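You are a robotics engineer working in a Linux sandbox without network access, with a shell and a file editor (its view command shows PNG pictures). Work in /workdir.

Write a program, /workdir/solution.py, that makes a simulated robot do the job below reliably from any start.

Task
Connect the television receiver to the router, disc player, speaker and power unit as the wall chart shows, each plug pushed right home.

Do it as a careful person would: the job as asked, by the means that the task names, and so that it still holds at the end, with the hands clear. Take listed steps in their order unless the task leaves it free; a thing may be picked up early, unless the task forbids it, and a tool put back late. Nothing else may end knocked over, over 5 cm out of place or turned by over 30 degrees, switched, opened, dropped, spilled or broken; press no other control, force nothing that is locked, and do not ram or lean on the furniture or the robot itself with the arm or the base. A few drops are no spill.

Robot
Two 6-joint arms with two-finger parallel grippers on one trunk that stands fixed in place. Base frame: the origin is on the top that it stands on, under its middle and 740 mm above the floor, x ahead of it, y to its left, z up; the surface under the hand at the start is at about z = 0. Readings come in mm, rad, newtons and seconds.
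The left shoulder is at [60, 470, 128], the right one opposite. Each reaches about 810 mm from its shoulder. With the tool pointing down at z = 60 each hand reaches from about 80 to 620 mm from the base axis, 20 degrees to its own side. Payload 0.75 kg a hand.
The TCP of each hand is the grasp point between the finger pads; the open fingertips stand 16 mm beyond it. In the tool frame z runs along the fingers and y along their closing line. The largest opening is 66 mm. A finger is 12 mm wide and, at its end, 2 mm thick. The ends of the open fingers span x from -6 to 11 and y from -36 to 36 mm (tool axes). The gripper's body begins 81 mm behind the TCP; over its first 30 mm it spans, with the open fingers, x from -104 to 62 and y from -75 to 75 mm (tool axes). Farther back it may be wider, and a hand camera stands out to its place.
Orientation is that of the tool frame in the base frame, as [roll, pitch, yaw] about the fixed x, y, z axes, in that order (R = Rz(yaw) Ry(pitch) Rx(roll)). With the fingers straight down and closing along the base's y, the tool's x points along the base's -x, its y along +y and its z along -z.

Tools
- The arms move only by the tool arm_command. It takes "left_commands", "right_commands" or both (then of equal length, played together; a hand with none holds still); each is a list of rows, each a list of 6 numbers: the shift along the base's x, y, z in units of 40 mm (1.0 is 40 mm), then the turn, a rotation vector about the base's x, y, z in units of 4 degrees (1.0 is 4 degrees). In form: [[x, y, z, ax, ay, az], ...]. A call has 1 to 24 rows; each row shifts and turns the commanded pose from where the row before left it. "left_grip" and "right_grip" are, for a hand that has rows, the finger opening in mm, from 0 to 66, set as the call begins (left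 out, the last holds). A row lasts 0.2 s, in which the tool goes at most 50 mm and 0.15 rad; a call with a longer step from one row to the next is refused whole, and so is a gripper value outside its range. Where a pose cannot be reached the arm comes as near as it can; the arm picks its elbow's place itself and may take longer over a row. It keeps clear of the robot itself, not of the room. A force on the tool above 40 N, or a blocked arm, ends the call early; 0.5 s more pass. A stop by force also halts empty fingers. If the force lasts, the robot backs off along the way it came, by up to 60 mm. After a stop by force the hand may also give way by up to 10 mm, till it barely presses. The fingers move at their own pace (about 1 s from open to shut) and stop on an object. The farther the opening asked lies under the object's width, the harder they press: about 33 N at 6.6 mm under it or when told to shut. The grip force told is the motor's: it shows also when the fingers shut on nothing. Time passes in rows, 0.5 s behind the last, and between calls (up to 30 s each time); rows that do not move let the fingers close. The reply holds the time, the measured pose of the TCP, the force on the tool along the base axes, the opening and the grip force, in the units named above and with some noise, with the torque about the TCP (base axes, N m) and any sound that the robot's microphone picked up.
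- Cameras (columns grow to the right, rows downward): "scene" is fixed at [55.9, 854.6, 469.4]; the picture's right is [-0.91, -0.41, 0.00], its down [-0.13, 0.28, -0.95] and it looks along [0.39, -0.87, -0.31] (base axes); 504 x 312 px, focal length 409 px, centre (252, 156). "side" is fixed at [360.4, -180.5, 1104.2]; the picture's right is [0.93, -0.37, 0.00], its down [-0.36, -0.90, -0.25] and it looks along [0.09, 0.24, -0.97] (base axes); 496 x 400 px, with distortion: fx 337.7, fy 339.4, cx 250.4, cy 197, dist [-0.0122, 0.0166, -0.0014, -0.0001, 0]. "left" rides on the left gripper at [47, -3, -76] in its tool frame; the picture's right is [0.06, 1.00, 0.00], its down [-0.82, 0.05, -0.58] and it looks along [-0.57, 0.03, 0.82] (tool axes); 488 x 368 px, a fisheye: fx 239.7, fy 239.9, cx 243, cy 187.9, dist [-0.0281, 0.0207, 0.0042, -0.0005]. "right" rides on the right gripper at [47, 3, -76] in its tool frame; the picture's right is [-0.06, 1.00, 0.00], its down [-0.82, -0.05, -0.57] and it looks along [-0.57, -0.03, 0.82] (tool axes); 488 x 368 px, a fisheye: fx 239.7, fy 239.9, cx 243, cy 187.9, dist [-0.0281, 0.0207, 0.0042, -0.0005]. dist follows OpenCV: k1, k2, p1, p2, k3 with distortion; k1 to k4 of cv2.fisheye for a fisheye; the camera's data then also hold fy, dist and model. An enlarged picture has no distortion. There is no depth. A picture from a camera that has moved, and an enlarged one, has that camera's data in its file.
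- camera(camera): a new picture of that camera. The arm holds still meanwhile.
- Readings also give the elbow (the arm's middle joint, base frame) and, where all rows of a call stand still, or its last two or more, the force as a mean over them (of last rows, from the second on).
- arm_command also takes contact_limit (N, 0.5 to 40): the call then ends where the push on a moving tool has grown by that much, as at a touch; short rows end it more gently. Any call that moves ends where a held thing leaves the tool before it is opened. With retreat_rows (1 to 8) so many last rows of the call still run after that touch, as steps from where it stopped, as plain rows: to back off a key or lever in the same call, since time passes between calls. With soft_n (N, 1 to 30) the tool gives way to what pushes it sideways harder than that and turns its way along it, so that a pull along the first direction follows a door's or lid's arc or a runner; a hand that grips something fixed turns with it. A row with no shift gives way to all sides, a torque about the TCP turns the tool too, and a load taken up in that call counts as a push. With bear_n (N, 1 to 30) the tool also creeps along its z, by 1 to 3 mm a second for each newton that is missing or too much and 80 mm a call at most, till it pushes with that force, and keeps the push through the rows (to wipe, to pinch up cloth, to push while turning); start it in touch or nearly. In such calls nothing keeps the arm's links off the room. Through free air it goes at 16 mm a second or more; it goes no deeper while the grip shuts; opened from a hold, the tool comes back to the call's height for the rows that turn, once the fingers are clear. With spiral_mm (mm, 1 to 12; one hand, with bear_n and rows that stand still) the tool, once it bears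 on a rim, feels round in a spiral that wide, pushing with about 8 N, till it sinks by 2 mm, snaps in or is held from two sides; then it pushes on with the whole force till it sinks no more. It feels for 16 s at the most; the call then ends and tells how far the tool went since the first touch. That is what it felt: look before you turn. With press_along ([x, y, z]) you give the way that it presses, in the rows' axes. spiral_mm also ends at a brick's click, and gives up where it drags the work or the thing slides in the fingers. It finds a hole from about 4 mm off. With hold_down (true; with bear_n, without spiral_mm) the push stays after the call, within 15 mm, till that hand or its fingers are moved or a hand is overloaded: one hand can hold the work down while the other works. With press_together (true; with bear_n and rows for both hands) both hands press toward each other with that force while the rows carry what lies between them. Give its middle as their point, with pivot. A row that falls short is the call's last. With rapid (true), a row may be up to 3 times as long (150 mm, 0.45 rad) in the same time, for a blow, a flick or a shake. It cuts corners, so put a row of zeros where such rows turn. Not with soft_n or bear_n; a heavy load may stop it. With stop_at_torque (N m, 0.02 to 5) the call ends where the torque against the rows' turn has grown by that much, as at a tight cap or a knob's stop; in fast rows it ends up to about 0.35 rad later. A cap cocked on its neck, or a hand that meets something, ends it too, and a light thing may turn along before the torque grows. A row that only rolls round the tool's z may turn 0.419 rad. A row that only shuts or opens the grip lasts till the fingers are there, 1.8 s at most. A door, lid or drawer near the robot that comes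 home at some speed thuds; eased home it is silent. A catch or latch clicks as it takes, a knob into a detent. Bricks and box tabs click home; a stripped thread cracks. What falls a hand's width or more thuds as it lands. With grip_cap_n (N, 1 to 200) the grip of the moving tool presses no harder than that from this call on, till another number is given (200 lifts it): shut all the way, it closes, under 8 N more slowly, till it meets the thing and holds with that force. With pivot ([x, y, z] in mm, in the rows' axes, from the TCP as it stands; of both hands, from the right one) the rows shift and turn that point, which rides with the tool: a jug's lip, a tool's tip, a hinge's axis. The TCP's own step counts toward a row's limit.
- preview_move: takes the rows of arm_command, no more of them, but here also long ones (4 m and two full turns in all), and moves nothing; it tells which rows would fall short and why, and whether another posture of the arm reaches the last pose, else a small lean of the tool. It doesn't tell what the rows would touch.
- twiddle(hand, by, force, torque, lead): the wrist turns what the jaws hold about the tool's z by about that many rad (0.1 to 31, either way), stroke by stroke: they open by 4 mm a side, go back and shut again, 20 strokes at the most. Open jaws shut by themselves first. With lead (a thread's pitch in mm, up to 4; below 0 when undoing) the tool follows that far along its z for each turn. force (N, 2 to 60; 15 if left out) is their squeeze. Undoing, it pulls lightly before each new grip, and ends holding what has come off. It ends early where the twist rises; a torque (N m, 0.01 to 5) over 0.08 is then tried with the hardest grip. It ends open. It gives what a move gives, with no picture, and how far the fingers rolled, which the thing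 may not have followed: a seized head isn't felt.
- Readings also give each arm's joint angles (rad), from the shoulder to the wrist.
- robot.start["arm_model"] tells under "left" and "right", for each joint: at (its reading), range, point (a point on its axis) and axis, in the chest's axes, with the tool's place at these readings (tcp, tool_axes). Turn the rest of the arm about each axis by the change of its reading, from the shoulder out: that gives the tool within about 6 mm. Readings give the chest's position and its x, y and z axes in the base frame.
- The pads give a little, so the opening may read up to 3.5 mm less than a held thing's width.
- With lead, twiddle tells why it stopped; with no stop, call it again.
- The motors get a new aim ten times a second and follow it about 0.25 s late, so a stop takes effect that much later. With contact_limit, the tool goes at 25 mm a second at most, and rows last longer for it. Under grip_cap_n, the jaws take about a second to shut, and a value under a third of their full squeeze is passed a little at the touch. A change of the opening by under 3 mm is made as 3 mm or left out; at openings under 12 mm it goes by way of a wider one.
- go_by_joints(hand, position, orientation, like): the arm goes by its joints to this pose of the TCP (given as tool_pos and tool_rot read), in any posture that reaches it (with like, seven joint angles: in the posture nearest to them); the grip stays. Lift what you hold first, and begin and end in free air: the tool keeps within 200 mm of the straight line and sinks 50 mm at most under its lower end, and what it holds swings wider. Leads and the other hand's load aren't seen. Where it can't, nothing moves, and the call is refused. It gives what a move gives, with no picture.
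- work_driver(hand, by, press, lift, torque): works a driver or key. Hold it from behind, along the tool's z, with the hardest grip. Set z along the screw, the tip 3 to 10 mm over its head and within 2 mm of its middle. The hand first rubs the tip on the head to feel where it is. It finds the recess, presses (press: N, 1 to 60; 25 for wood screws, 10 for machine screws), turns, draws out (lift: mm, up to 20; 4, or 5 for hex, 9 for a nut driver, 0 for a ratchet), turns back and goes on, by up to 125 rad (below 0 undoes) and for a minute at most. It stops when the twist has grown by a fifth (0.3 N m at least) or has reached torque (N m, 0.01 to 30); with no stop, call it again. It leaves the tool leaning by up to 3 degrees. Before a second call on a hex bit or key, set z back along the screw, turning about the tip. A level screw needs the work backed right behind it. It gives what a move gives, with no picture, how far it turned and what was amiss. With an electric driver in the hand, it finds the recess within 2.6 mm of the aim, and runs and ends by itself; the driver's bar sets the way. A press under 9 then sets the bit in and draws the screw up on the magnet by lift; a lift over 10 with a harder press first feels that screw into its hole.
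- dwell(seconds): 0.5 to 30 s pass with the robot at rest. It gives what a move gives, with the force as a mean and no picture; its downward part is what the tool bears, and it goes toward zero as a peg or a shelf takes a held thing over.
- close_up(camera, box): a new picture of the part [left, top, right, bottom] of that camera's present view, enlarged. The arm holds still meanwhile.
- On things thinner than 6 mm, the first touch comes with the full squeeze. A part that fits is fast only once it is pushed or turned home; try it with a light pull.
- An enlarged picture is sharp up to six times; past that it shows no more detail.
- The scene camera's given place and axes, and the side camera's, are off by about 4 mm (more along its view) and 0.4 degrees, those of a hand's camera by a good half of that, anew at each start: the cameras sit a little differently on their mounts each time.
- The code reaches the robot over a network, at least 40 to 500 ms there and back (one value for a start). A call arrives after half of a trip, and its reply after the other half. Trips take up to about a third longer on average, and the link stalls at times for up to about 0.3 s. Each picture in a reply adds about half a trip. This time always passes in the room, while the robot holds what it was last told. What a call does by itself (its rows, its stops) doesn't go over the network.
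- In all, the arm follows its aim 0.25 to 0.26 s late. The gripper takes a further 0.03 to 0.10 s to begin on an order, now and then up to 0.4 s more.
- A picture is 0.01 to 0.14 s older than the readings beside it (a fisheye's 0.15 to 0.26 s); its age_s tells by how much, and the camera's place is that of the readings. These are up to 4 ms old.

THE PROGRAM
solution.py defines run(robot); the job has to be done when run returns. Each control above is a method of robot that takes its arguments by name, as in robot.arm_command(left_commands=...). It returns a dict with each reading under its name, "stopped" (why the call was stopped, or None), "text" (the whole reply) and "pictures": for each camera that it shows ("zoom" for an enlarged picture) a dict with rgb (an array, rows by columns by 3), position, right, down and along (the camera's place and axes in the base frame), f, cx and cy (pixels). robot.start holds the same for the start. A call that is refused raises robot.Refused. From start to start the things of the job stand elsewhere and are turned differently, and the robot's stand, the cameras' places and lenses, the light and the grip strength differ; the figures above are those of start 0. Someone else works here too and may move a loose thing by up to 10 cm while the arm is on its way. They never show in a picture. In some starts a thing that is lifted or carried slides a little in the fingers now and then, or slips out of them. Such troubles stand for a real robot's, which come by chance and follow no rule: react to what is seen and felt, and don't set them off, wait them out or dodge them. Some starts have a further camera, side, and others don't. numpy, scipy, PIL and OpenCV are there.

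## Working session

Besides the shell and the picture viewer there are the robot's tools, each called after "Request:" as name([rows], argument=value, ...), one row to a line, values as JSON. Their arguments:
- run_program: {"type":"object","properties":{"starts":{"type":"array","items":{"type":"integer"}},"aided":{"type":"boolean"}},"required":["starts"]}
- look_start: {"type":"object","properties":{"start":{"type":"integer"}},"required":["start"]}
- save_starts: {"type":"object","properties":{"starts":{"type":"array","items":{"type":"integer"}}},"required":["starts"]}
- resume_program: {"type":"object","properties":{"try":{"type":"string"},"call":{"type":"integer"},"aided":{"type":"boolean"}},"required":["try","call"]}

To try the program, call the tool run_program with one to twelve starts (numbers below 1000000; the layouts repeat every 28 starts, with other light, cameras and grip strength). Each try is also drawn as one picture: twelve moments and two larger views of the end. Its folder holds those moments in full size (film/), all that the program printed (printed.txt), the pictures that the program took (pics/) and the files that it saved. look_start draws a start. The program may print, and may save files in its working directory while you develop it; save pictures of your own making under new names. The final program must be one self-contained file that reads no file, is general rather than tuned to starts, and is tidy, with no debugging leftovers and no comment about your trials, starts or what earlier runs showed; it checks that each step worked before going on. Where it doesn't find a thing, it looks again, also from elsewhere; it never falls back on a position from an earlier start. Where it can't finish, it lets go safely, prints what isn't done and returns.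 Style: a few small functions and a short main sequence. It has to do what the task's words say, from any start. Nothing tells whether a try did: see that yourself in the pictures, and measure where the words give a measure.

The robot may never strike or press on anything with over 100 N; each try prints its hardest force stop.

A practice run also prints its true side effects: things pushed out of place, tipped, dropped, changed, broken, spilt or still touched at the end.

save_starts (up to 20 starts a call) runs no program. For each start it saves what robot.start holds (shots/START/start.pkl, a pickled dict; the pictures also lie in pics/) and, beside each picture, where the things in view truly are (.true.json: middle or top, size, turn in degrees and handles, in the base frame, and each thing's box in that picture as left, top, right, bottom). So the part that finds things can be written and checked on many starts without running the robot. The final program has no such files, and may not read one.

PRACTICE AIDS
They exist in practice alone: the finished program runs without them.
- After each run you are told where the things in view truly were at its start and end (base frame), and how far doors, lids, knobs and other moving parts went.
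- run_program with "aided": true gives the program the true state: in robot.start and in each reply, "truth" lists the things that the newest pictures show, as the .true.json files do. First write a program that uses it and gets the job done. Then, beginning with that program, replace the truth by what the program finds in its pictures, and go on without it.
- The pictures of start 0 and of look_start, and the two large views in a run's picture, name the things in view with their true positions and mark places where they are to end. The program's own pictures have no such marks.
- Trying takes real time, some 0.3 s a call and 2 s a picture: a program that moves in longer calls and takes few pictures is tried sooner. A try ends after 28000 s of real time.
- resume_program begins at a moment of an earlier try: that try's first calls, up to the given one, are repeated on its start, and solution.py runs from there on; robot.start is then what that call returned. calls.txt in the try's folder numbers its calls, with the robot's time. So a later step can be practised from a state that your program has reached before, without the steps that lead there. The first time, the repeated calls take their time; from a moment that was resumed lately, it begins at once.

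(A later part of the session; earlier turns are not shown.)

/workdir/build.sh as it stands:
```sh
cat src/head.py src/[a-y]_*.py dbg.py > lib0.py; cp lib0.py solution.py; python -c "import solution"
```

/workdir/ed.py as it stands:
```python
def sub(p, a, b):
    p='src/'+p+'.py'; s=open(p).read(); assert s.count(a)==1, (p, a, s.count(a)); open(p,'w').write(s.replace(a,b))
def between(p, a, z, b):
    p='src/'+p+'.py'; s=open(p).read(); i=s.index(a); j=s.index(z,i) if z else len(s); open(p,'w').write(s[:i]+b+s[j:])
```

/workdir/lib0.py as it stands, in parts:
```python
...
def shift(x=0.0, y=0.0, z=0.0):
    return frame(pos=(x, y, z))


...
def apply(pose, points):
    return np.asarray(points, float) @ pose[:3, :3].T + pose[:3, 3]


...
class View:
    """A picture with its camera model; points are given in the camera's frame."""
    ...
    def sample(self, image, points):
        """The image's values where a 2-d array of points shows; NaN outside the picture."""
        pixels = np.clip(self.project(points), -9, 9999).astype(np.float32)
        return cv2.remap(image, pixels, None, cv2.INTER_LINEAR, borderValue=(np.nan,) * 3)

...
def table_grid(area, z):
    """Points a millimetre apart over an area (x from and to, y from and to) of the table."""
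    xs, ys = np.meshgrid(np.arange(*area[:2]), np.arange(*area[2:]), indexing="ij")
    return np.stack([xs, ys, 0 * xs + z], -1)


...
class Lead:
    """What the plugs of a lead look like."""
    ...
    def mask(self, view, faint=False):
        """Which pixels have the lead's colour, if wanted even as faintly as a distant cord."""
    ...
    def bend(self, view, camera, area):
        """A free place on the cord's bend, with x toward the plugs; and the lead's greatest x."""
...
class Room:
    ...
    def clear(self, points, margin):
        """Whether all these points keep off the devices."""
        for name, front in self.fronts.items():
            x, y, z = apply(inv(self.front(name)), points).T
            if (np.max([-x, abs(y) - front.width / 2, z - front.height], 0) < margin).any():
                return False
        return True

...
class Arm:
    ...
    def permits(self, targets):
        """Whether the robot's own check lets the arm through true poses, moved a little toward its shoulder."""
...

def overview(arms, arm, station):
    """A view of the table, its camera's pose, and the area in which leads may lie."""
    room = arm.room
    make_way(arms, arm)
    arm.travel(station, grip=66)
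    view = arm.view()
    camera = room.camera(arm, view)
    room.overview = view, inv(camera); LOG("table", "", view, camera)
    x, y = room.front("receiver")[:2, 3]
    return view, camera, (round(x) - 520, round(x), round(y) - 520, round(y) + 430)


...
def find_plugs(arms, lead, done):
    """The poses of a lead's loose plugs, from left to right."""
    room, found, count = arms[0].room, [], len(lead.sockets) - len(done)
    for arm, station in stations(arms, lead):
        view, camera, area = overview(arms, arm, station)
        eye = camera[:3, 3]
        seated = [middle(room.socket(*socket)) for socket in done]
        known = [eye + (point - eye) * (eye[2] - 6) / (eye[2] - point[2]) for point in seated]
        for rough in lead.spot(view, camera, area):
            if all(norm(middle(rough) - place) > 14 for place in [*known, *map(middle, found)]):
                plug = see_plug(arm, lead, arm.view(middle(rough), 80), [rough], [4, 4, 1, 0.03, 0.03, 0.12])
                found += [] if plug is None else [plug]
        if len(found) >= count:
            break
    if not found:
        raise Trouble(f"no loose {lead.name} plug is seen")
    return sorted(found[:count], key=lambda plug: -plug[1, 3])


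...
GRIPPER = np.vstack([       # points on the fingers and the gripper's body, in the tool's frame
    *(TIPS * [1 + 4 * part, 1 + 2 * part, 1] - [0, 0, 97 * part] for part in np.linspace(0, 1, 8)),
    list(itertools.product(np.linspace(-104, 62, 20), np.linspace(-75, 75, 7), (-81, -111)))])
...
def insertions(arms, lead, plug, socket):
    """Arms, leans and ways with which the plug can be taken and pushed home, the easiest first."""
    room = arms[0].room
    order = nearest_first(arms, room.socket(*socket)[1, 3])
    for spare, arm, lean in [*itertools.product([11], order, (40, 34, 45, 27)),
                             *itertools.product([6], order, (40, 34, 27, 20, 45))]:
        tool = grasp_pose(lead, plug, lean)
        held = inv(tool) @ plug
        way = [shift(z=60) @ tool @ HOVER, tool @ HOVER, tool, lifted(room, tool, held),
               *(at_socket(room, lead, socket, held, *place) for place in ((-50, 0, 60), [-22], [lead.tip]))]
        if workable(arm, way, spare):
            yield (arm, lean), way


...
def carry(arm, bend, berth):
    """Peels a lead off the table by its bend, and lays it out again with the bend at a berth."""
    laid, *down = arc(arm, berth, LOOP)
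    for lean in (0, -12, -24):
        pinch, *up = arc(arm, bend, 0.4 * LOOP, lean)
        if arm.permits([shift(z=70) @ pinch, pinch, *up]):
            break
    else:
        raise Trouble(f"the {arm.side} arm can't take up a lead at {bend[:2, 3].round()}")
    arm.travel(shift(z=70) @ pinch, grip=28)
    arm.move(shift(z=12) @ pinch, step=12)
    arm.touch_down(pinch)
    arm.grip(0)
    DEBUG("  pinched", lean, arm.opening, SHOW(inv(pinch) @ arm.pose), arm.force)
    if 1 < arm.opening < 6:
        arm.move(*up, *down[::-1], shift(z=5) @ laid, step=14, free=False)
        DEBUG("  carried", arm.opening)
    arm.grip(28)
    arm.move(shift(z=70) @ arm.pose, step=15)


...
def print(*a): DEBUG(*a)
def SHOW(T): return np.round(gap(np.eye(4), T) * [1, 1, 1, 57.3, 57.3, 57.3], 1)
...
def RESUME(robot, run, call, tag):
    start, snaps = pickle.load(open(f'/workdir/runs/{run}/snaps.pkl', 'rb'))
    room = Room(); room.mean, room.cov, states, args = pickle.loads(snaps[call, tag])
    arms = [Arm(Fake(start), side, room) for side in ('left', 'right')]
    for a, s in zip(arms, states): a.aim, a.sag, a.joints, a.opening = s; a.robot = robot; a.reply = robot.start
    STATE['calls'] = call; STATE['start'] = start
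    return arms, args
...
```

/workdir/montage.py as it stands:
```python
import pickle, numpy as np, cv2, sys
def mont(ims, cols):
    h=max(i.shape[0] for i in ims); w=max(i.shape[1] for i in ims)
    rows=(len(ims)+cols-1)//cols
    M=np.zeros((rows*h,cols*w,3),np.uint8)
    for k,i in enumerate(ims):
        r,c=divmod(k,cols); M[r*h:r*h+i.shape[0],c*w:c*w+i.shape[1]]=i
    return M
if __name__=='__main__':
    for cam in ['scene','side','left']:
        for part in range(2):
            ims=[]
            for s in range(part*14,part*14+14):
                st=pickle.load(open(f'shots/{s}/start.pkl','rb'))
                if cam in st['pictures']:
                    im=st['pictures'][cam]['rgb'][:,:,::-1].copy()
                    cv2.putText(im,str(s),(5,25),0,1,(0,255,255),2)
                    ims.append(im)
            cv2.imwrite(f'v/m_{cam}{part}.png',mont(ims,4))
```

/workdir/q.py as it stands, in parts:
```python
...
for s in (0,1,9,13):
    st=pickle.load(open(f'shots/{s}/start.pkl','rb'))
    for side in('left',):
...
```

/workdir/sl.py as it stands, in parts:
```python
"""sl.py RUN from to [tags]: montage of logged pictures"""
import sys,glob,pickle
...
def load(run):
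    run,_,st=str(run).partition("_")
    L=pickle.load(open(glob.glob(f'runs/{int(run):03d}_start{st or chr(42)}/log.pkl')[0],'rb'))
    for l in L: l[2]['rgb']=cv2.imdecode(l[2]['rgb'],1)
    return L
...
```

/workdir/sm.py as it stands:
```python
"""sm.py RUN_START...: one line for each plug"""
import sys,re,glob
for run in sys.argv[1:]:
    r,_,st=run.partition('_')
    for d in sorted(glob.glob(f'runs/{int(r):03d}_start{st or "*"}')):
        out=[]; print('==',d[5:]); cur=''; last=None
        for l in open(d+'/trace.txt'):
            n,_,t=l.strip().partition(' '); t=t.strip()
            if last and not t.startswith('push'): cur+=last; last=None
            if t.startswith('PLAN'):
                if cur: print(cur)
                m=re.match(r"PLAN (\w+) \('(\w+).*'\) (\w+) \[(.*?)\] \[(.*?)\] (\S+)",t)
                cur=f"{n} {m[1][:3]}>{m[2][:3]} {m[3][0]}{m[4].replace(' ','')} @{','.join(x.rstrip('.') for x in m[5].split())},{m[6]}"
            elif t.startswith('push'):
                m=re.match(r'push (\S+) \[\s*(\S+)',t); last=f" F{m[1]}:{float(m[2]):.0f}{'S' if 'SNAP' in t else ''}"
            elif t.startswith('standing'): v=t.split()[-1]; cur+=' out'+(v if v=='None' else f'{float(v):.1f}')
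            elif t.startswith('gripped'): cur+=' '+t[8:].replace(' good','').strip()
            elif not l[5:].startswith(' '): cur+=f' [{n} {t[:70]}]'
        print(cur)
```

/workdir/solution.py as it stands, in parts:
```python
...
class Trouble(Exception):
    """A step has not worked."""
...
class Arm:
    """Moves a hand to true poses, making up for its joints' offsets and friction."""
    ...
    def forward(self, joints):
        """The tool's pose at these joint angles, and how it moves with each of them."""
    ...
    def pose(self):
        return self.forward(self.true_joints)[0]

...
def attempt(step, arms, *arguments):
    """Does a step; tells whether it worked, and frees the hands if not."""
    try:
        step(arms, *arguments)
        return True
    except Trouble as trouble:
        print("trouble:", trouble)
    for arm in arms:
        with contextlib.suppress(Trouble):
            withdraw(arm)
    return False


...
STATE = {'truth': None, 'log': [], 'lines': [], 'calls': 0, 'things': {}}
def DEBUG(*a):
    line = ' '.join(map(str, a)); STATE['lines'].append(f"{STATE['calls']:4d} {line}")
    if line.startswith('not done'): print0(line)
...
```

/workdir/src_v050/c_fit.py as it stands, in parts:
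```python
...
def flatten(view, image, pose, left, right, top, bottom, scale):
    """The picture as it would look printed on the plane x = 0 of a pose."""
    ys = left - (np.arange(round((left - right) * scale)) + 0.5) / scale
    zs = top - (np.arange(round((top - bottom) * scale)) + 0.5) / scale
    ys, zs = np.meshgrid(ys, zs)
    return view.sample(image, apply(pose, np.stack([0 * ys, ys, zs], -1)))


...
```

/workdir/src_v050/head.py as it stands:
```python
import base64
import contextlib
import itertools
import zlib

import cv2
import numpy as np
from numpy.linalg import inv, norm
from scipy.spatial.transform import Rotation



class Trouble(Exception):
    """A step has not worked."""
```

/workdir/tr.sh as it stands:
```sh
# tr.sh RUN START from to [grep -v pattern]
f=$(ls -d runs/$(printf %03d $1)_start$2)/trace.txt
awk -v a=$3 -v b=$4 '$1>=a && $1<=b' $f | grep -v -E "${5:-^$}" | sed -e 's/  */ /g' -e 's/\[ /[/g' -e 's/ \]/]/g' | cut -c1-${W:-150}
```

View /workdir/v/a.png

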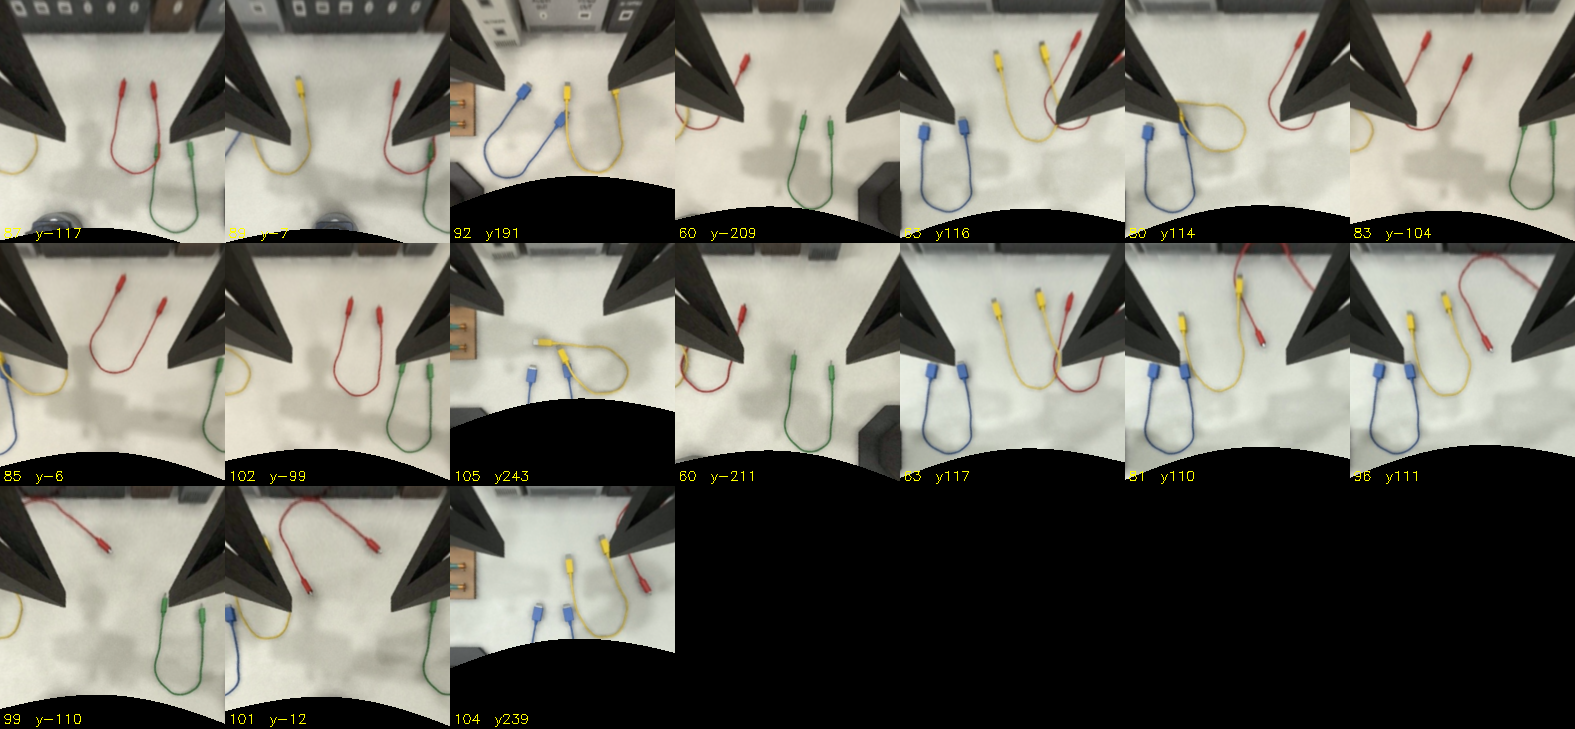

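```bash
cd /workdir; python - <<'E'
import json,glob,re
import numpy as np
seen=set()
for f in glob.glob('shots/0/*.true.json')+glob.glob('shots/0/pics/*.true.json'):
    d=json.load(open(f)); ts=d['things'] if isinstance(d,dict) else d
    for t in ts:
        if t['name'] not in seen and 'plug' not in t['name']: seen.add(t['name']); print(t['name'],t.get('centre'),t.get('size'))
for f in sorted(glob.glob('runs/04[57]_*/trace.txt')+glob.glob('runs/050_*/trace.txt')):
    for l in open(f):
        m=re.search(r'held share (\S+) \[(.*?)\]',l)
        if m:
            v=np.array(m[2].split(),float)
            if abs(v[:3]).max()>3 or abs(v[3:]).max()>6 or float(m[1])<0.36: print(f[5:-10],' '.join(l.split()))
E
```

```text
network lead [310.0, 122.0, 3.0] None
video lead [229.0, 203.0, 4.0] None
audio lead [277.0, -200.0, 4.0] None
power lead [322.0, -117.0, 3.0] None
speaker [574.0, -192.0, 85.0] [88.0, 150.0, 170.0]
receiver [574.0, 5.0, 45.0] [280.0, 150.0, 90.0]
disc player [574.0, 238.0, 43.0] [160.0, 150.0, 85.0]
power unit [574.0, -282.0, 45.0] [66.0, 150.0, 90.0]
045_start52 527 held share 0.52 [ 0.3 -0.3 3.3 -0.1 -5.8 -0.2]
047_start14 255 held share 0.54 [-0.5 -0.4 2. -0.2 -6.8 -1. ]
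050_start10104 491 held share 0.55 [ 0.5 0.4 2.5 0.1 -13.8 0.9]
050_start11113 124 held share 0.47 [-0.8 0.1 0.3 0.8 14.6 -0.4]
```

```bash
cd /workdir; python - <<'E'
import json,glob
seen=set()
for f in sorted(glob.glob('shots/*/*.true.json')+glob.glob('shots/*/pics/*.true.json')):
    d=json.load(open(f)); ts=d['things'] if isinstance(d,dict) else d
    y0=[t['centre'][1] for t in ts if t['name']=='receiver']
    for t in ts:
        if y0 and t['name'] not in seen and 'plug' not in t['name'] and 'lead' not in t['name']: seen.add(t['name']); print(t['name'],t.get('centre'),t.get('size'),y0)
E
cat > t9.py <<'E'
import lib0, glob
from lib0 import *
from sl import load
print=print0
# where do lead-coloured cells show beyond y0+380 ?
for d in sorted(glob.glob('runs/047_*')+glob.glob('runs/050_*')):
    x,y=pickle.loads(list(pickle.load(open(d+'/snaps.pkl','rb'))[1].values())[0])[0][36:38]
    out={}
    for l in load(d[5:].replace('start','')):
        if l[0]!='table' or l[3]>110: continue
        v=View(l[2]); table=table_grid((round(x)-520,round(x),round(y)+380,round(y)+440),2.5)
        for name in('network','power'):
            m=v.sample(Lead(name).mask(v,True),apply(inv(l[4]),table))>.4
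            if m.sum()>30: out.setdefault(name,[]).append(int(np.percentile(table[m][:,1],2)-y))
    print(d[5:],{k:min(v) for k,v in out.items()})
E
python t9.py
```

```text
speaker [574.0, -192.0, 85.0] [88.0, 150.0, 170.0] [5.0]
receiver [574.0, 5.0, 45.0] [280.0, 150.0, 90.0] [5.0]
disc player [574.0, 238.0, 43.0] [160.0, 150.0, 85.0] [5.0]
power unit [574.0, -282.0, 45.0] [66.0, 150.0, 90.0] [5.0]
router [574.0, 362.0, 80.0] [62.0, 150.0, 160.0] [5.0]
copper-ended battery [340.0, 425.0, 13.0] [44.0, 10.0, 10.0] [-45.0]
047_start14 {'network': 430, 'power': 430}
047_start17 {'network': 424, 'power': 424}
047_start18 {'network': 432, 'power': 431}
047_start19 {'network': 426, 'power': 426}
047_start20 {'network': 431, 'power': 431}
047_start21 {'network': 424, 'power': 424}
047_start22 {'network': 423, 'power': 424}
047_start26 {'network': 396, 'power': 423}
047_start27 {'network': 427, 'power': 427}
047_start52 {'network': 430, 'power': 430}
047_start80 {'network': 427, 'power': 427}
050_start10104 {'network': 430, 'power': 431}
050_start1012 {'network': 424, 'power': 426}
050_start11113 {'network': 426, 'power': 427}
050_start12098 {'network': 428, 'power': 428}
050_start2022 {'network': 421, 'power': 422}
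050_start3031 {'network': 432, 'power': 433}
050_start4040 {'network': 424, 'power': 426}
050_start5051 {'network': 425, 'power': 426}
050_start6061 {'network': 427, 'power': 427}
050_start7070 {'network': 431, 'power': 431}
050_start8081 {'network': 421, 'power': 422}
050_start9095 {'network': 426, 'power': 427}
```

```bash
cd /workdir; cat > e_tmp.py <<'E'
from ed import *
sub('g_look', '''def overview(arms, arm, station):
    """A view of the table, its camera's pose, and the area in which leads may lie."""''',
'''def overview(arms, arm, station, beyond=0):
    """A view of the table, its camera's pose, and the area before the devices (so far beyond on the left)."""''')
sub('g_look', "round(y) - 520, round(y) + 430)", "round(y) - 520, round(y) + 400 + beyond)")
sub('g_look', "view, camera, area = overview(arms, arm, station)", "view, camera, area = overview(arms, arm, station, beyond=30)")
sub('h_plan', """                             *itertools.product([6], order, (40, 34, 27, 20, 45))]:""",
"""                             *itertools.product([6], order, (40, 34, 27, 20, 45)), (4, order[0], 40)]:""")
sub('i_hand', """        if arm.permits([shift(z=70) @ pinch, pinch, *up]):""",
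"""        if arm.room.clear(apply(pinch, GRIPPER), 8) and arm.permits([shift(z=70) @ pinch, pinch, *up]):""")
E
python e_tmp.py; sh build.sh; cat > t9.py <<'E'
import lib0, lib_prev, glob, re
from lib0 import *
from sl import load
print=print0
n=0
for d in sorted(glob.glob('runs/047_*')+glob.glob('runs/050_*')):
    L={l[3]:l for l in load(d[5:].replace('start','')) if l[0]=='table'}
    x,y=pickle.loads(list(pickle.load(open(d+'/snaps.pkl','rb'))[1].values())[0])[0][36:38]
    for t in open(d+'/trace.txt'):
        if ' bend ' in t:
            c,_,name=t.split()[:3]; l=L[int(c)]; v=View(l[2]); area=(round(x)-520,round(x),round(y)-520,round(y)+400)
            old=np.array(re.search(r'\[(.*?)\]',t)[1].split(),float); n+=1
            b=Lead(name).bend(v,l[4],area)[0]
            if norm(old[:2]-b[:2,3])>8: print(d[5:],c,name,old[[0,1,5]],SHOW(b)[[0,1,5]])
print(n)
E
python t9.py
```

```text
047_start17 306 video [128.5 334.1 -18.9] [132.7 343.3 -31.1]
047_start20 77 network [185.8 141.5  23. ] [182.7 155.2   1.8]
047_start21 68 network [181.1 158.   -2. ] [181.5 148.6   9.5]
047_start22 64 network [227.   98.7   8.7] [226.7 107.1  -4.1]
047_start22 85 power [207.1 -14.6 -11.9] [206.3 -24.    2.8]
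047_start27 101 power [238.3  20.1 -20.4] [236.1  11.6 -10.1]
047_start52 66 network [219.2  52.5  11.2] [218.7  62.6  -4.4]
047_start80 81 network [183.3 104.1  -2.9] [183.7  95.5   7.7]
047_start80 287 audio [  55.7 -258.8   -6.6] [  56.9 -273.3   14.6]
050_start1012 66 network [136.8 -39.2   8.4] [137.2 -27.8 -12.2]
050_start11113 63 network [261.3 119.6 -68.5] [209.4  57.6   5.7]
050_start12098 46 audio [ 180.8 -213.1   -5. ] [ 182.6 -204.5  -12.9]
050_start2022 67 power [209.5 -32.2  -6.6] [209.6 -41.7   6.2]
050_start3031 80 network [188.  159.4   7.2] [187.8 167.9  -3.7]
050_start4040 82 network [186.9 156.6  -2. ] [187.4 145.7   9.3]
050_start4040 85 power [ 233.2 -122.7  -10.7] [ 232.3 -130.8    2.2]
050_start5051 98 power [ 183.5 -145.3   -7.1] [ 183.1 -154.3    1.5]
050_start6061 87 power [192.6  -0.5  -9.7] [191.4 -10.2   0.7]
050_start7070 60 audio [  57.4 -261.5    0.5] [  59.3 -248.2  -15.6]
050_start7070 63 network [205.   84.8 -25.2] [201.   73.5 -13.5]
050_start8081 33 audio [ 194.5 -254.8    0.1] [ 195.  -263.1   15.2]
050_start8081 89 power [227.2 384.2 -92.2] [ 136.7 -173.1    3.1]
050_start9095 77 network [133.9 115.8  -1.8] [134.3 106.3   9.2]
227
```

```bash
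cd /workdir; ls shots | sort -n | tr '\n' ' '; cat > t9.py <<'E'
from sl import *
import json,glob,os
ims=[]
for s in range(28):
    f=f'shots/{s}/start.pkl'
    if not os.path.exists(f): print('none',s); continue
    st=pickle.load(open(f,'rb')); v=View(st['pictures']['scene'])
    ts=[t for g in glob.glob(f'shots/{s}/**/*.true.json',recursive=True) for t in (lambda d:d['things'] if isinstance(d,dict) else d)(json.load(open(g)))]
    off={'receiver':0,'speaker':-197,'disc player':233}
    t=[t for t in ts if t['name'] in off][0]; x,y=t['centre'][0],t['centre'][1]-off[t['name']]
    im=np.nan_to_num(flatten(v,v.rgb,inv(v.pose)@shift(x+135,y,0),260,-340,520,150,.36))
    im=(255*np.clip(im[:,:,::-1]/np.percentile(im,98),0,1)).astype(np.uint8).copy(); cv2.putText(im,str(s),(2,12),0,.45,(255,0,255),1); ims.append(im)
cv2.imwrite('v/a.png',mont(ims,7))
E
python t9.py
```

```text
0 1 2 3 4 5 6 7 8 9 10 11 12 13 14 15 16 17 18 19 20 21 22 23 24 25 26 27 
```

View /workdir/v/a.png

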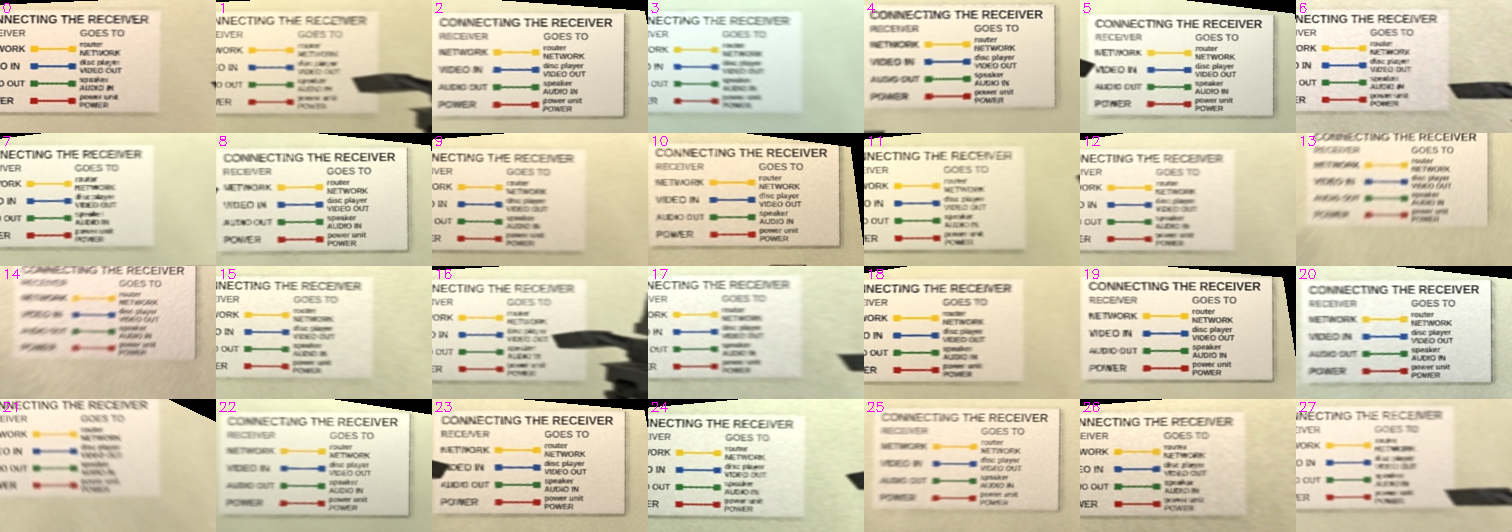

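```bash
cd /workdir; cat > e_tmp.py <<'E'
from ed import *
sub('j_job', "    except Trouble as trouble:\n        print(\"trouble:\", trouble)", "    except (Trouble, ValueError, cv2.error) as trouble:\n        print(\"trouble:\", trouble)")
E
python e_tmp.py; cat > faults.py <<'E'

# practice only: let go of what is carried now and then
_play = Arm.play
def _faulty(self, aims, grip=None):
    rng = STATE.setdefault('rng', np.random.default_rng(int(abs(self.robot.start['left_tool_pos'][0]) * 10)))
    if grip is None and self.holding and len(aims) > 6 and self.forward(aims[len(aims) // 2])[0][2, 3] > 70 and rng.random() < 0.13:
        k = int(rng.integers(len(aims) // 3, len(aims) - 1))
        _play(self, aims[:k]); _play(self, [self.aim] * 4, 25); _play(self, [self.aim] * 5, 0)
        DEBUG('DROP', self.pose[:3, 3].round())
        raise Trouble('dropped')
    _play(self, aims, grip)
Arm.play = _faulty
E
sh build.sh; cat faults.py >> solution.py; python -c "import solution"
```

```text
(no output)
```

Request:
run_program(starts=[0,1,3,5,9,16])

```text
start 0: the program ran to its end; ended at 1225 s after 776 calls; force stops 0; side effects: none; picture: runs/051_start0/film.png
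truly, at the start (base frame, mm): network lead middle [310.0, 122.0, 3.0]; network plug middle [434.0, 150.0, 7.0], turned -102.0 degrees; network plug middle [413.0, 48.0, 7.0], turned -102.0 degrees; video lead middle [229.0, 203.0, 4.0]; video plug middle [350.0, 227.0, 6.0], turned -104.0 degrees; video plug middle [330.0, 125.0, 6.0], turned -104.0 degrees; audio lead middle [277.0, -200.0, 4.0]; audio plug middle [385.0, -133.0, 6.0], turned -84.0 degrees; audio plug middle [400.0, -237.0, 6.0], turned -83.0 degrees; power lead middle [322.0, -117.0, 3.0]; power plug middle [438.0, -68.0, 7.0], turned -92.0 degrees; power plug middle [434.0, -172.0, 7.0], turned -92.0 degrees; speaker middle [574.0, -192.0, 85.0], turned -90.0 degrees; receiver middle [574.0, 5.0, 45.0], turned -90.0 degrees; disc player middle [574.0, 238.0, 43.0], turned -90.0 degrees; power unit middle [574.0, -282.0, 45.0], turned -90.0 degrees
truly, at the end (base frame, mm): network lead middle [382.0, 240.0, 22.0]; network plug middle [470.0, 370.0, 45.0], turned -89.0 degrees; network plug middle [486.0, 118.0, 45.0], turned -90.0 degrees; video lead middle [377.0, 113.0, 22.0]; video plug middle [484.0, 198.0, 45.0], turned -90.0 degrees; video plug middle [484.0, 27.0, 45.0], turned -90.0 degrees; audio lead middle [377.0, -106.0, 23.0]; audio plug middle [487.0, -18.0, 45.0], turned -90.0 degrees; audio plug middle [487.0, -192.0, 45.0], turned -90.0 degrees; power lead middle [377.0, -195.0, 25.0]; power plug middle [484.0, -281.0, 45.0], turned 90.0 degrees; power plug middle [485.0, -108.0, 45.0], turned 90.0 degrees; copper-ended battery middle [295.0, 475.0, 13.0], turned -90.0 degrees; copper-ended battery middle [340.0, 475.0, 13.0], turned -90.0 degrees; battery rest middle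 [355.0, 475.0, 9.0], turned -90.0 degrees; battery lid middle [405.0, 475.0, 18.0], turned -90.0 degrees
troubles 8 relays 3 calls 776 cpu 61

start 1: the program ran to its end; ended at 1119 s after 634 calls; force stops 0; side effects: none; picture: runs/051_start1/film.png
truly, at the start (base frame, mm): network lead middle [256.0, 151.0, 3.0]; network plug middle [374.0, 199.0, 7.0], turned -92.0 degrees; network plug middle [370.0, 95.0, 7.0], turned -92.0 degrees; video lead middle [230.0, 287.0, 3.0]; video plug middle [336.0, 355.0, 6.0], turned -82.0 degrees; video plug middle [351.0, 252.0, 6.0], turned -82.0 degrees; audio lead middle [315.0, -164.0, 3.0]; audio plug middle [441.0, -186.0, 6.0], turned -124.0 degrees; audio plug middle [383.0, -272.0, 6.0], turned -124.0 degrees; power lead middle [316.0, -16.0, 3.0]; power plug middle [432.0, 33.0, 7.0], turned -92.0 degrees; power plug middle [429.0, -72.0, 7.0], turned -92.0 degrees; speaker middle [574.0, -192.0, 85.0], turned -90.0 degrees; disc player middle [574.0, 238.0, 43.0], turned -90.0 degrees; router middle [574.0, 362.0, 80.0], turned -90.0 degrees; receiver middle [574.0, 5.0, 45.0], turned -90.0 degrees
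truly, at the end (base frame, mm): network lead middle [388.0, 240.0, 22.0]; network plug middle [486.0, 362.0, 45.0], turned -90.0 degrees; network plug middle [486.0, 118.0, 45.0], turned -91.0 degrees; video lead middle [376.0, 113.0, 22.0]; video plug middle [483.0, 197.0, 45.0], turned -89.0 degrees; video plug middle [484.0, 28.0, 44.0], turned -90.0 degrees; audio lead middle [377.0, -105.0, 23.0]; audio plug middle [487.0, -17.0, 45.0], turned -90.0 degrees; audio plug middle [486.0, -192.0, 45.0], turned -90.0 degrees; power lead middle [378.0, -193.0, 22.0]; power plug middle [485.0, -107.0, 45.0], turned -90.0 degrees; power plug middle [485.0, -283.0, 45.0], turned -90.0 degrees; copper-ended battery middle [295.0, 475.0, 13.0], turned -90.0 degrees; copper-ended battery middle [340.0, 475.0, 13.0], turned -90.0 degrees; battery rest middle [355.0, 475.0, 9.0], turned -90.0 degrees; battery lid middle [405.0, 475.0, 18.0], turned -90.0 degrees
troubles 4 relays 2 calls 634 cpu 48

start 3: the program ran to its end; ended at 1865 s after 966 calls; force stops 0; side effects: none; picture: runs/051_start3/film.png
truly, at the start (base frame, mm): network lead middle [254.0, 54.0, 3.0]; network plug middle [332.0, 154.0, 7.0], turned -61.0 degrees; network plug middle [381.0, 63.0, 7.0], turned -65.0 degrees; video lead middle [305.0, 324.0, 3.0]; video plug middle [430.0, 321.0, 6.0], turned -116.0 degrees; video plug middle [385.0, 228.0, 6.0], turned -116.0 degrees; audio lead middle [193.0, -149.0, 3.0]; audio plug middle [290.0, -66.0, 6.0], turned -74.0 degrees; audio plug middle [320.0, -166.0, 6.0], turned -74.0 degrees; power lead middle [312.0, -54.0, 3.0]; power plug middle [436.0, -36.0, 7.0], turned -106.0 degrees; power plug middle [407.0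, -135.0, 7.0], turned -106.0 degrees; speaker middle [574.0, -192.0, 85.0], turned -90.0 degrees; receiver middle [574.0, 5.0, 45.0], turned -90.0 degrees; disc player middle [574.0, 238.0, 43.0], turned -90.0 degrees; power unit middle [574.0, -282.0, 45.0], turned -90.0 degrees
truly, at the end (base frame, mm): network lead middle [384.0, 145.0, 7.0]; network plug middle [473.0, 133.0, 7.0], turned 102.0 degrees; network plug middle [472.0, 92.0, 14.0], turned 95.0 degrees; video lead middle [377.0, 113.0, 22.0]; video plug middle [484.0, 198.0, 45.0], turned -90.0 degrees; video plug middle [484.0, 28.0, 45.0], turned -90.0 degrees; audio lead middle [377.0, -106.0, 23.0]; audio plug middle [487.0, -18.0, 45.0], turned -90.0 degrees; audio plug middle [487.0, -192.0, 45.0], turned -90.0 degrees; power lead middle [377.0, -193.0, 22.0]; power plug middle [484.0, -108.0, 45.0], turned -89.0 degrees; power plug middle [484.0, -281.0, 45.0], turned -90.0 degrees; copper-ended battery middle [295.0, 475.0, 13.0], turned -90.0 degrees; copper-ended battery middle [340.0, 475.0, 13.0], turned -90.0 degrees; battery rest middle [355.0, 475.0, 9.0], turned -90.0 degrees; battery lid middle [405.0, 475.0, 18.0], turned -90.0 degrees
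not done: the network plug isn't home in NETWORK of the receiver
not done: the network plug isn't home in NETWORK of the router
troubles 17 relays 3 calls 966 cpu 82

start 5: the program ran to its end; ended at 1291 s after 724 calls; force stops 1, the hardest at 44 N; side effects: none; picture: runs/051_start5/film.png
truly, at the start (base frame, mm): network lead middle [207.0, 21.0, 3.0]; network plug middle [321.0, 78.0, 7.0], turned -88.0 degrees; network plug middle [325.0, -26.0, 7.0], turned -88.0 degrees; video lead middle [297.0, 299.0, 3.0]; video plug middle [381.0, 392.0, 6.0], turned -67.0 degrees; video plug middle [422.0, 296.0, 6.0], turned -67.0 degrees; audio lead middle [246.0, -212.0, 4.0]; audio plug middle [351.0, -139.0, 6.0], turned -78.0 degrees; audio plug middle [370.0, -240.0, 6.0], turned -79.0 degrees; power lead middle [309.0, -144.0, 3.0]; power plug middle [394.0, -52.0, 7.0], turned -67.0 degrees; power plug middle [434.0, -148.0, 7.0], turned -67.0 degrees; speaker middle [574.0, -192.0, 85.0], turned -90.0 degrees; receiver middle [574.0, 5.0, 45.0], turned -90.0 degrees; disc player middle [574.0, 238.0, 43.0], turned -90.0 degrees; router middle [543.0, 383.0, 80.0], turned -77.0 degrees
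truly, at the end (base frame, mm): network lead middle [387.0, 243.0, 22.0]; network plug middle [483.0, 376.0, 45.0], turned -78.0 degrees; network plug middle [485.0, 118.0, 45.0], turned -93.0 degrees; video lead middle [376.0, 113.0, 22.0]; video plug middle [483.0, 197.0, 45.0], turned -90.0 degrees; video plug middle [484.0, 27.0, 45.0], turned -90.0 degrees; audio lead middle [377.0, -107.0, 23.0]; audio plug middle [487.0, -18.0, 45.0], turned -89.0 degrees; audio plug middle [486.0, -192.0, 45.0], turned -90.0 degrees; power lead middle [377.0, -192.0, 23.0]; power plug middle [485.0, -108.0, 45.0], turned -90.0 degrees; power plug middle [480.0, -299.0, 45.0], turned -101.0 degrees; copper-ended battery middle [295.0, 475.0, 13.0], turned -90.0 degrees; copper-ended battery middle [340.0, 475.0, 13.0], turned -90.0 degrees; battery rest middle [355.0, 475.0, 9.0], turned -90.0 degrees; battery lid middle [405.0, 475.0, 18.0], turned -90.0 degrees
troubles 6 relays 2 calls 724 cpu 49

start 9: the program ran to its end; ended at 1186 s after 727 calls; force stops 0; side effects: none; picture: runs/051_start9/film.png
truly, at the start (base frame, mm): network lead middle [286.0, 165.0, 3.0]; network plug middle [412.0, 180.0, 7.0], turned -107.0 degrees; network plug middle [381.0, 81.0, 7.0], turned -107.0 degrees; video lead middle [331.0, 304.0, 3.0]; video plug middle [430.0, 379.0, 6.0], turned -77.0 degrees; video plug middle [453.0, 278.0, 6.0], turned -77.0 degrees; audio lead middle [235.0, -150.0, 4.0]; audio plug middle [332.0, -67.0, 6.0], turned -73.0 degrees; audio plug middle [362.0, -166.0, 6.0], turned -73.0 degrees; power lead middle [287.0, -93.0, 3.0]; power plug middle [366.0, 5.0, 7.0], turned -63.0 degrees; power plug middle [412.0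, -88.0, 7.0], turned -63.0 degrees; speaker middle [574.0, -192.0, 85.0], turned -90.0 degrees; power unit middle [540.0, -286.0, 45.0], turned -88.0 degrees; disc player middle [574.0, 238.0, 43.0], turned -90.0 degrees; receiver middle [574.0, 5.0, 45.0], turned -90.0 degrees
truly, at the end (base frame, mm): network lead middle [380.0, 239.0, 22.0]; network plug middle [467.0, 367.0, 45.0], turned -91.0 degrees; network plug middle [486.0, 118.0, 45.0], turned -91.0 degrees; video lead middle [376.0, 113.0, 22.0]; video plug middle [483.0, 197.0, 45.0], turned -90.0 degrees; video plug middle [484.0, 28.0, 45.0], turned -90.0 degrees; audio lead middle [377.0, -105.0, 24.0]; audio plug middle [487.0, -18.0, 45.0], turned -90.0 degrees; audio plug middle [487.0, -192.0, 45.0], turned -90.0 degrees; power lead middle [377.0, -196.0, 23.0]; power plug middle [484.0, -108.0, 45.0], turned -90.0 degrees; power plug middle [483.0, -286.0, 45.0], turned -90.0 degrees; copper-ended battery middle [295.0, 475.0, 13.0], turned -90.0 degrees; copper-ended battery middle [340.0, 475.0, 13.0], turned -90.0 degrees; battery rest middle [355.0, 475.0, 9.0], turned -90.0 degrees; battery lid middle [405.0, 475.0, 18.0], turned -90.0 degrees
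troubles 5 relays 3 calls 727 cpu 56

start 16: the program ran to its end; ended at 1060 s after 659 calls; force stops 0; side effects: none; picture: runs/051_start16/film.png
truly, at the start (base frame, mm): network lead middle [213.0, 115.0, 3.0]; network plug middle [333.0, 156.0, 7.0], turned -95.0 degrees; network plug middle [324.0, 53.0, 7.0], turned -95.0 degrees; video lead middle [171.0, 266.0, 3.0]; video plug middle [269.0, 344.0, 6.0], turned -76.0 degrees; video plug middle [294.0, 243.0, 6.0], turned -76.0 degrees; audio lead middle [227.0, -199.0, 3.0]; audio plug middle [345.0, -149.0, 6.0], turned -91.0 degrees; audio plug middle [343.0, -253.0, 6.0], turned -91.0 degrees; power lead middle [205.0, -53.0, 3.0]; power plug middle [311.0, 15.0, 7.0], turned -82.0 degrees; power plug middle [326.0, -88.0, 7.0], turned -82.0 degrees; speaker middle [524.0, -192.0, 85.0], turned -90.0 degrees; disc player middle [524.0, 238.0, 43.0], turned -90.0 degrees; router middle [504.0, 375.0, 80.0], turned -81.0 degrees; receiver middle [524.0, 5.0, 45.0], turned -90.0 degrees
truly, at the end (base frame, mm): network lead middle [335.0, 236.0, 22.0]; network plug middle [432.0, 364.0, 44.0], turned -81.0 degrees; network plug middle [436.0, 118.0, 45.0], turned -90.0 degrees; video lead middle [327.0, 113.0, 22.0]; video plug middle [434.0, 197.0, 45.0], turned -90.0 degrees; video plug middle [434.0, 28.0, 45.0], turned -90.0 degrees; audio lead middle [326.0, -106.0, 26.0]; audio plug middle [437.0, -18.0, 45.0], turned -89.0 degrees; audio plug middle [437.0, -192.0, 45.0], turned -90.0 degrees; power lead middle [316.0, -177.0, 13.0]; power plug middle [435.0, -108.0, 45.0], turned -90.0 degrees; power plug middle [410.0, -290.0, 7.0], turned -116.0 degrees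; copper-ended battery middle [245.0, 475.0, 13.0], turned -90.0 degrees; copper-ended battery middle [290.0, 475.0, 13.0], turned -90.0 degrees; battery lid middle [355.0, 475.0, 18.0], turned -90.0 degrees; battery rest middle [305.0, 475.0, 9.0], turned -90.0 degrees
not done: the power plug isn't home in POWER of the power unit
troubles 14 relays 2 calls 659 cpu 80
```

```bash
cd /workdir; python sm.py 51_0 51_9 | grep -E "==|net>rou" | cut -c1-200; python sm.py 51_3 51_16 51_5 | sed -e 's/trouble: //g' -e 's/ out-\?[0-9.]*//g' | cut -c1-520
```

```text
== 051_start0
153 net>rou l40 @396,226,19 12.7 [171 DROP [415. 369.  71.]] [171 trouble: dropped]
179 net>rou l40 @459,349,35 12.7 F7:16S out0.0
== 051_start9
124 net>rou l40 @425,182,-22 12.9 F9:13S [159 SURPRISE router 40] out2.2
== 051_start3
 [80 DROP [357. 148. 281.]] [80 dropped]
108 net>rec l27 @357,106,88 12.8 [122 DROP [354.  59.  60.]] [122 dropped]
135 net>rec l20 @352,87,89 12.8 F9:7 F12:12S
188 net>rou l40 @432,144,57 2.6 COVERED [201 the fingers haven't got the network plug alone]
209 net>rou l40 @454,156,48 1.6 POOR COVERED [222 the fingers haven't got the network plug alone]
232 net>rou l34 @467,164,42 [242 the fingers don't get down round the network plug]
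252 net>rou l34 @477,162,39 [262 the fingers don't get down round the network plug]
274 pow>rec r40 @388,-123,-10 11.5 F9:4 F18:10S
322 pow>pow r40 @392,-208,-19 11.8 F9:10S
369 vid>rec l20,0 @252,221,6 18.9 [381 relay video reach] [385 DROP [238. 157.  77.]] [385 dropped]
397 vid>dis l34 @257,307,4 18.9 [415 DROP [447. 197.  63.]] [415 dropped]
427 vid>rec l34 @271,108,-72 18.9 F9:3 F12:9S
475 vid>dis l40 @458,195,9 18.9 F9:4 F18:10S
525 aud>rec r20,0 @248,-212,-4 10.9 [537 relay audio reach]
548 aud>spe r40 @264,-281,-17 10.6 F9:10 F12:14S
599 aud>rec r27 @309,-77,56 10.9 F7:9 F15:14S
670 net>rou l40 @479,162,38 [680 the fingers don't get down round the network plug]
689 net>rou l40 @481,163,37 [699 the fingers don't get down round the network plug]
708 net>rou l34 @482,163,37 [718 the fingers don't get down round the network plug]
728 net>rou l34 @482,165,38 [738 ! heard: pop] [738 the fingers don't get down round the network plug]None [777 the left arm can't take up a lead at [304. 135.]]
785 net>rec l20,180 @458,100,172 12.8 [797 relay network reach] [808 by joints]
814 net>rec l40 @288,69,-124 12.8 F9:8 F15:11S
865 net>rou l40 @486,142,3 [875 the fingers don't get down round the network plug]
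883 net>rou l40 @487,142,8 [893 the fingers don't get down round the network plug]
902 net>rou l34 @487,140,9 [912 the fingers don't get down round the network plug] [913 ! heard: pop]
922 net>rou l34 @487,137,11 [932 the fingers don't get down round the network plug]None [966 not done: the network plug isn't home in NETWORK of the receiver] [966 not done: the network plug isn't home in NETWORK of the router]
== 051_start16
 [36 DROP [ 56. 258. 138.]] [36 dropped]
87 net>rec l40 @341,50,-6 12.7 F9:7 F12:12S
136 net>rou l40 @378,173,-8 12.7 F8:24 F6:11S
192 pow>rec r40 @342,-127,-11 11.4 F9:4 F18:9S
242 pow>pow r40 @340,-209,-22 12.0 [260 DROP [ 384. -286.   73.]] [260 dropped] [268 there is no way to grip the power plug] [273 there is no way to grip the power plug] [278 there is no way to grip the power plug]
292 vid>rec l20,0 @228,228,13 18.7 [304 relay video reach]
315 vid>dis l40 @219,319,28 18.7 F9:5 F12:10S
361 vid>rec l27 @263,79,-60 19.0 [375 ! heard: thud] [376 DROP [342.  62. 108.]] [376 dropped]
383 vid>rec l40 @390,59,-19 18.7 F9:4 F15:9S
432 aud>rec r20,0 @210,-228,-9 10.9 [444 relay audio reach]
455 aud>spe r40 @205,-306,-34 10.7 F9:10 F15:14S
506 aud>rec r27 @253,-52,61 10.9 F7:8 F15:14S [576 there is no way to grip the power plug] [581 there is no way to grip the power plug] [586 there is no way to grip the power plug] [591 there is no way to grip the power plug] [619 there is no way to grip the power plug] [624 there is no way to grip the power plug] [629 there is no way to grip the power plug] [634 there is no way to grip the power plug] [659 not done: the power plug isn't home in POWER of the power unit]
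== 051_start5
 [56 DROP [ 270. -240.  282.]] [56 dropped] [74 DROP [317. 147. 282.]] [74 dropped]
99 net>rec l40 @338,92,18 12.8 F9:10S
139 net>rou l40 @301,234,62 12.8 F8:35 F15:13S [195 SURPRISE router 137]
202 pow>rec r40 @345,-74,19 11.9 F9:4 F12:10S
249 pow>pow r45 @423,-159,9 11.9 F9:6 F28:21 F27:-167 [309 ! stopped in row 3 (right hand): the force on the tool passed its limi] [316 the right arm stopped in row 3 (right hand): the force on the] [321 SURPRISE power unit 57]
325 pow>pow r40 @368,-232,-37 11.7 [339 ! heard: thud] [340 DROP [ 403. -295.  116.]] [340 dropped]
348 pow>pow r40 @447,-317,-34 11.9 [362 ! heard: thud] [363 DROP [ 406. -296.  107.]] [363 dropped]
372 pow>pow r40 @451,-316,-36 11.9 F9:5 F9:8S
441 vid>rec l20,0 @261,227,7 18.7 [453 relay video reach]
464 vid>dis l40 @247,313,28 18.7 [479 DROP [371. 235. 102.]] [479 dropped]
491 vid>dis l40 @399,249,-4 18.7 F9:6 F9:8S
537 vid>rec l27 @313,83,-57 18.7 F9:3 F12:8S
584 aud>rec r20,0 @271,-274,-25 10.8 [596 relay audio reach]
607 aud>spe r40 @239,-324,-37 10.6 F9:11 F12:14S
654 aud>rec r27 @304,-71,59 11.0 F7:10 F12:14S
```

```bash
cd /workdir; W=120 sh tr.sh 51 5 262 322 "spot|creep"
```

```text
 263 obs right power unit score 0.63 support 332 [-0.2 -0.1 0.5 0. -0. -0.6]
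 264 held share 0.50 [0.1 -0.1 0.4 0. 0.1 0.7] 
 267 held share 0.49 [-0.3 0.1 -0. 0. -0. -0.1] 
 268 obs right power unit score 1.00 support 332 [-0.1 -0.1 1.1 0.1 -0.1 -0.1]
 272 anchor 0 0 [-12.1 -0.3 0.2 -0.1 -0.1 0.]
 273 push 0 [-0.2 0.2 0.3] [-6.2, -3.9, 2.5] 
 274 push 0 [-0. 0.4 0.1] [-11.7, -5.7, 4.5] 
 275 push 3 [0.4 0.9 -0.1] [-15.7, -6.5, 5.5] 
 276 push 6 [2.5 0.5 0.4] [-10.7, -1.2, 4.0] 
 277 push 6 [2.8 0.6 0.3] [-16.4, -1.0, 6.1] 
 278 push 9 [4.8 0.7 0.3] [-17.7, -2.2, 5.4] 
 279 push 9 [5.8 0.9 0.2] [-19.8, -2.2, 7.5] 
 281 obs right power unit score 0.60 support 348 [1. 0.7 0.2 0. -0. -0.3]
 282 held share 0.47 [-0.4 -0.1 0.3 -0.1 -0.2 -0.3] 
 282 anchor 0.3 0.2 [-4.8 0.4 0.1 0.7 -0.1 -0.8]
 283 push 0 [5.1 0.5 -0.] [-14.4, -4.2, 6.0] 
 284 push 3 [5.3 0.9 -0.3] [-16.2, -4.6, 6.5] 
 285 push 6 [5.5 1.2 -0.2] [-16.2, -2.0, 3.7] 
 286 push 9 [6.6 1.6 0.2] [-13.5, -0.7, 1.4] 
 287 push 12 [19. -13.1 0.6] [-11.2, -0.8, 0.2] 
 288 push 10 [20. -12.4 -4.2] [-32.4, -10.5, 6.9] 
 289 push 13 [20. -12.2 -4.6] [-27.6, -1.6, -4.8] 
 290 push 16 [19.9 -11.7 -4.5] [-30.6, -2.8, -4.8] 
 291 push 19 [19.6 -11.8 -4.2] [-32.3, -1.5, -7.2] 
 292 push 22 [19.5 -11.8 -4.1] [-31.5, -0.5, -7.9] 
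 293 push 25 [20.3 -11.8 -3.5] [-36.9, 0.3, -5.0] 
 294 push 28 [21.5 -13.1 -3.] [-39.4, -0.3, -4.2] 
 295 push 28 [21.1 -13.5 -5.7] [-8.6, -2.8, 12.4] 
 297 obs right power unit score 0.21 support 80 [6.8 10.3 0.4 0.2 -0.1 -4.2]
 298 held share 0.53 [-3.4 -1. 5.3 -0.3 -20.9 0.4] 
 298 anchor 15.3 -21.3 [-49.9 15.3 -22.1 0.1 -15.6 -0.]
 299 push 0 [-65.9 35.4 -39.9] [-3.2, -10.3, 14.4] 
 300 push 3 [-89.4 41.8 -40.3] [7.9, 1.9, 4.5] 
 301 push 6 [-111.9 40.5 -40.2] [7.9, 3.7, 4.2] 
 302 push 9 [-129.8 38.1 -40.] [6.1, 2.8, 2.1] 
 303 push 12 [-144.1 35.7 -40.1] [6.1, 3.4, 1.3] 
 304 push 15 [-155.2 33.3 -40.3] [5.2, 3.8, 2.0] 
 305 push 18 [-161.8 31.1 -40.1] [6.3, 4.3, 0.8] 
 306 push 21 [-165.3 29.1 -40.1] [5.5, 4.9, 0.4] 
 307 push 24 [-167.6 26.6 -40.1] [3.2, 4.5, -1.1] 
 308 push 27 [-167.2 24.4 -39.9] [3.4, 6.2, -0.9] 
 309 ! stopped in row 3 (right hand): the force on the tool passed its limit at 44 N (the readings are from after the st
 311 laid at [370. -220.]
 316 trouble: the right arm stopped in row 3 (right hand): the force on the tool passed its limit at 44 N (the readings 
 321 obs right power unit score 0.87 support 483 [-0.8 -12.6 0.1 0.1 -0. 4.6]
 321 SURPRISE power unit 57
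```

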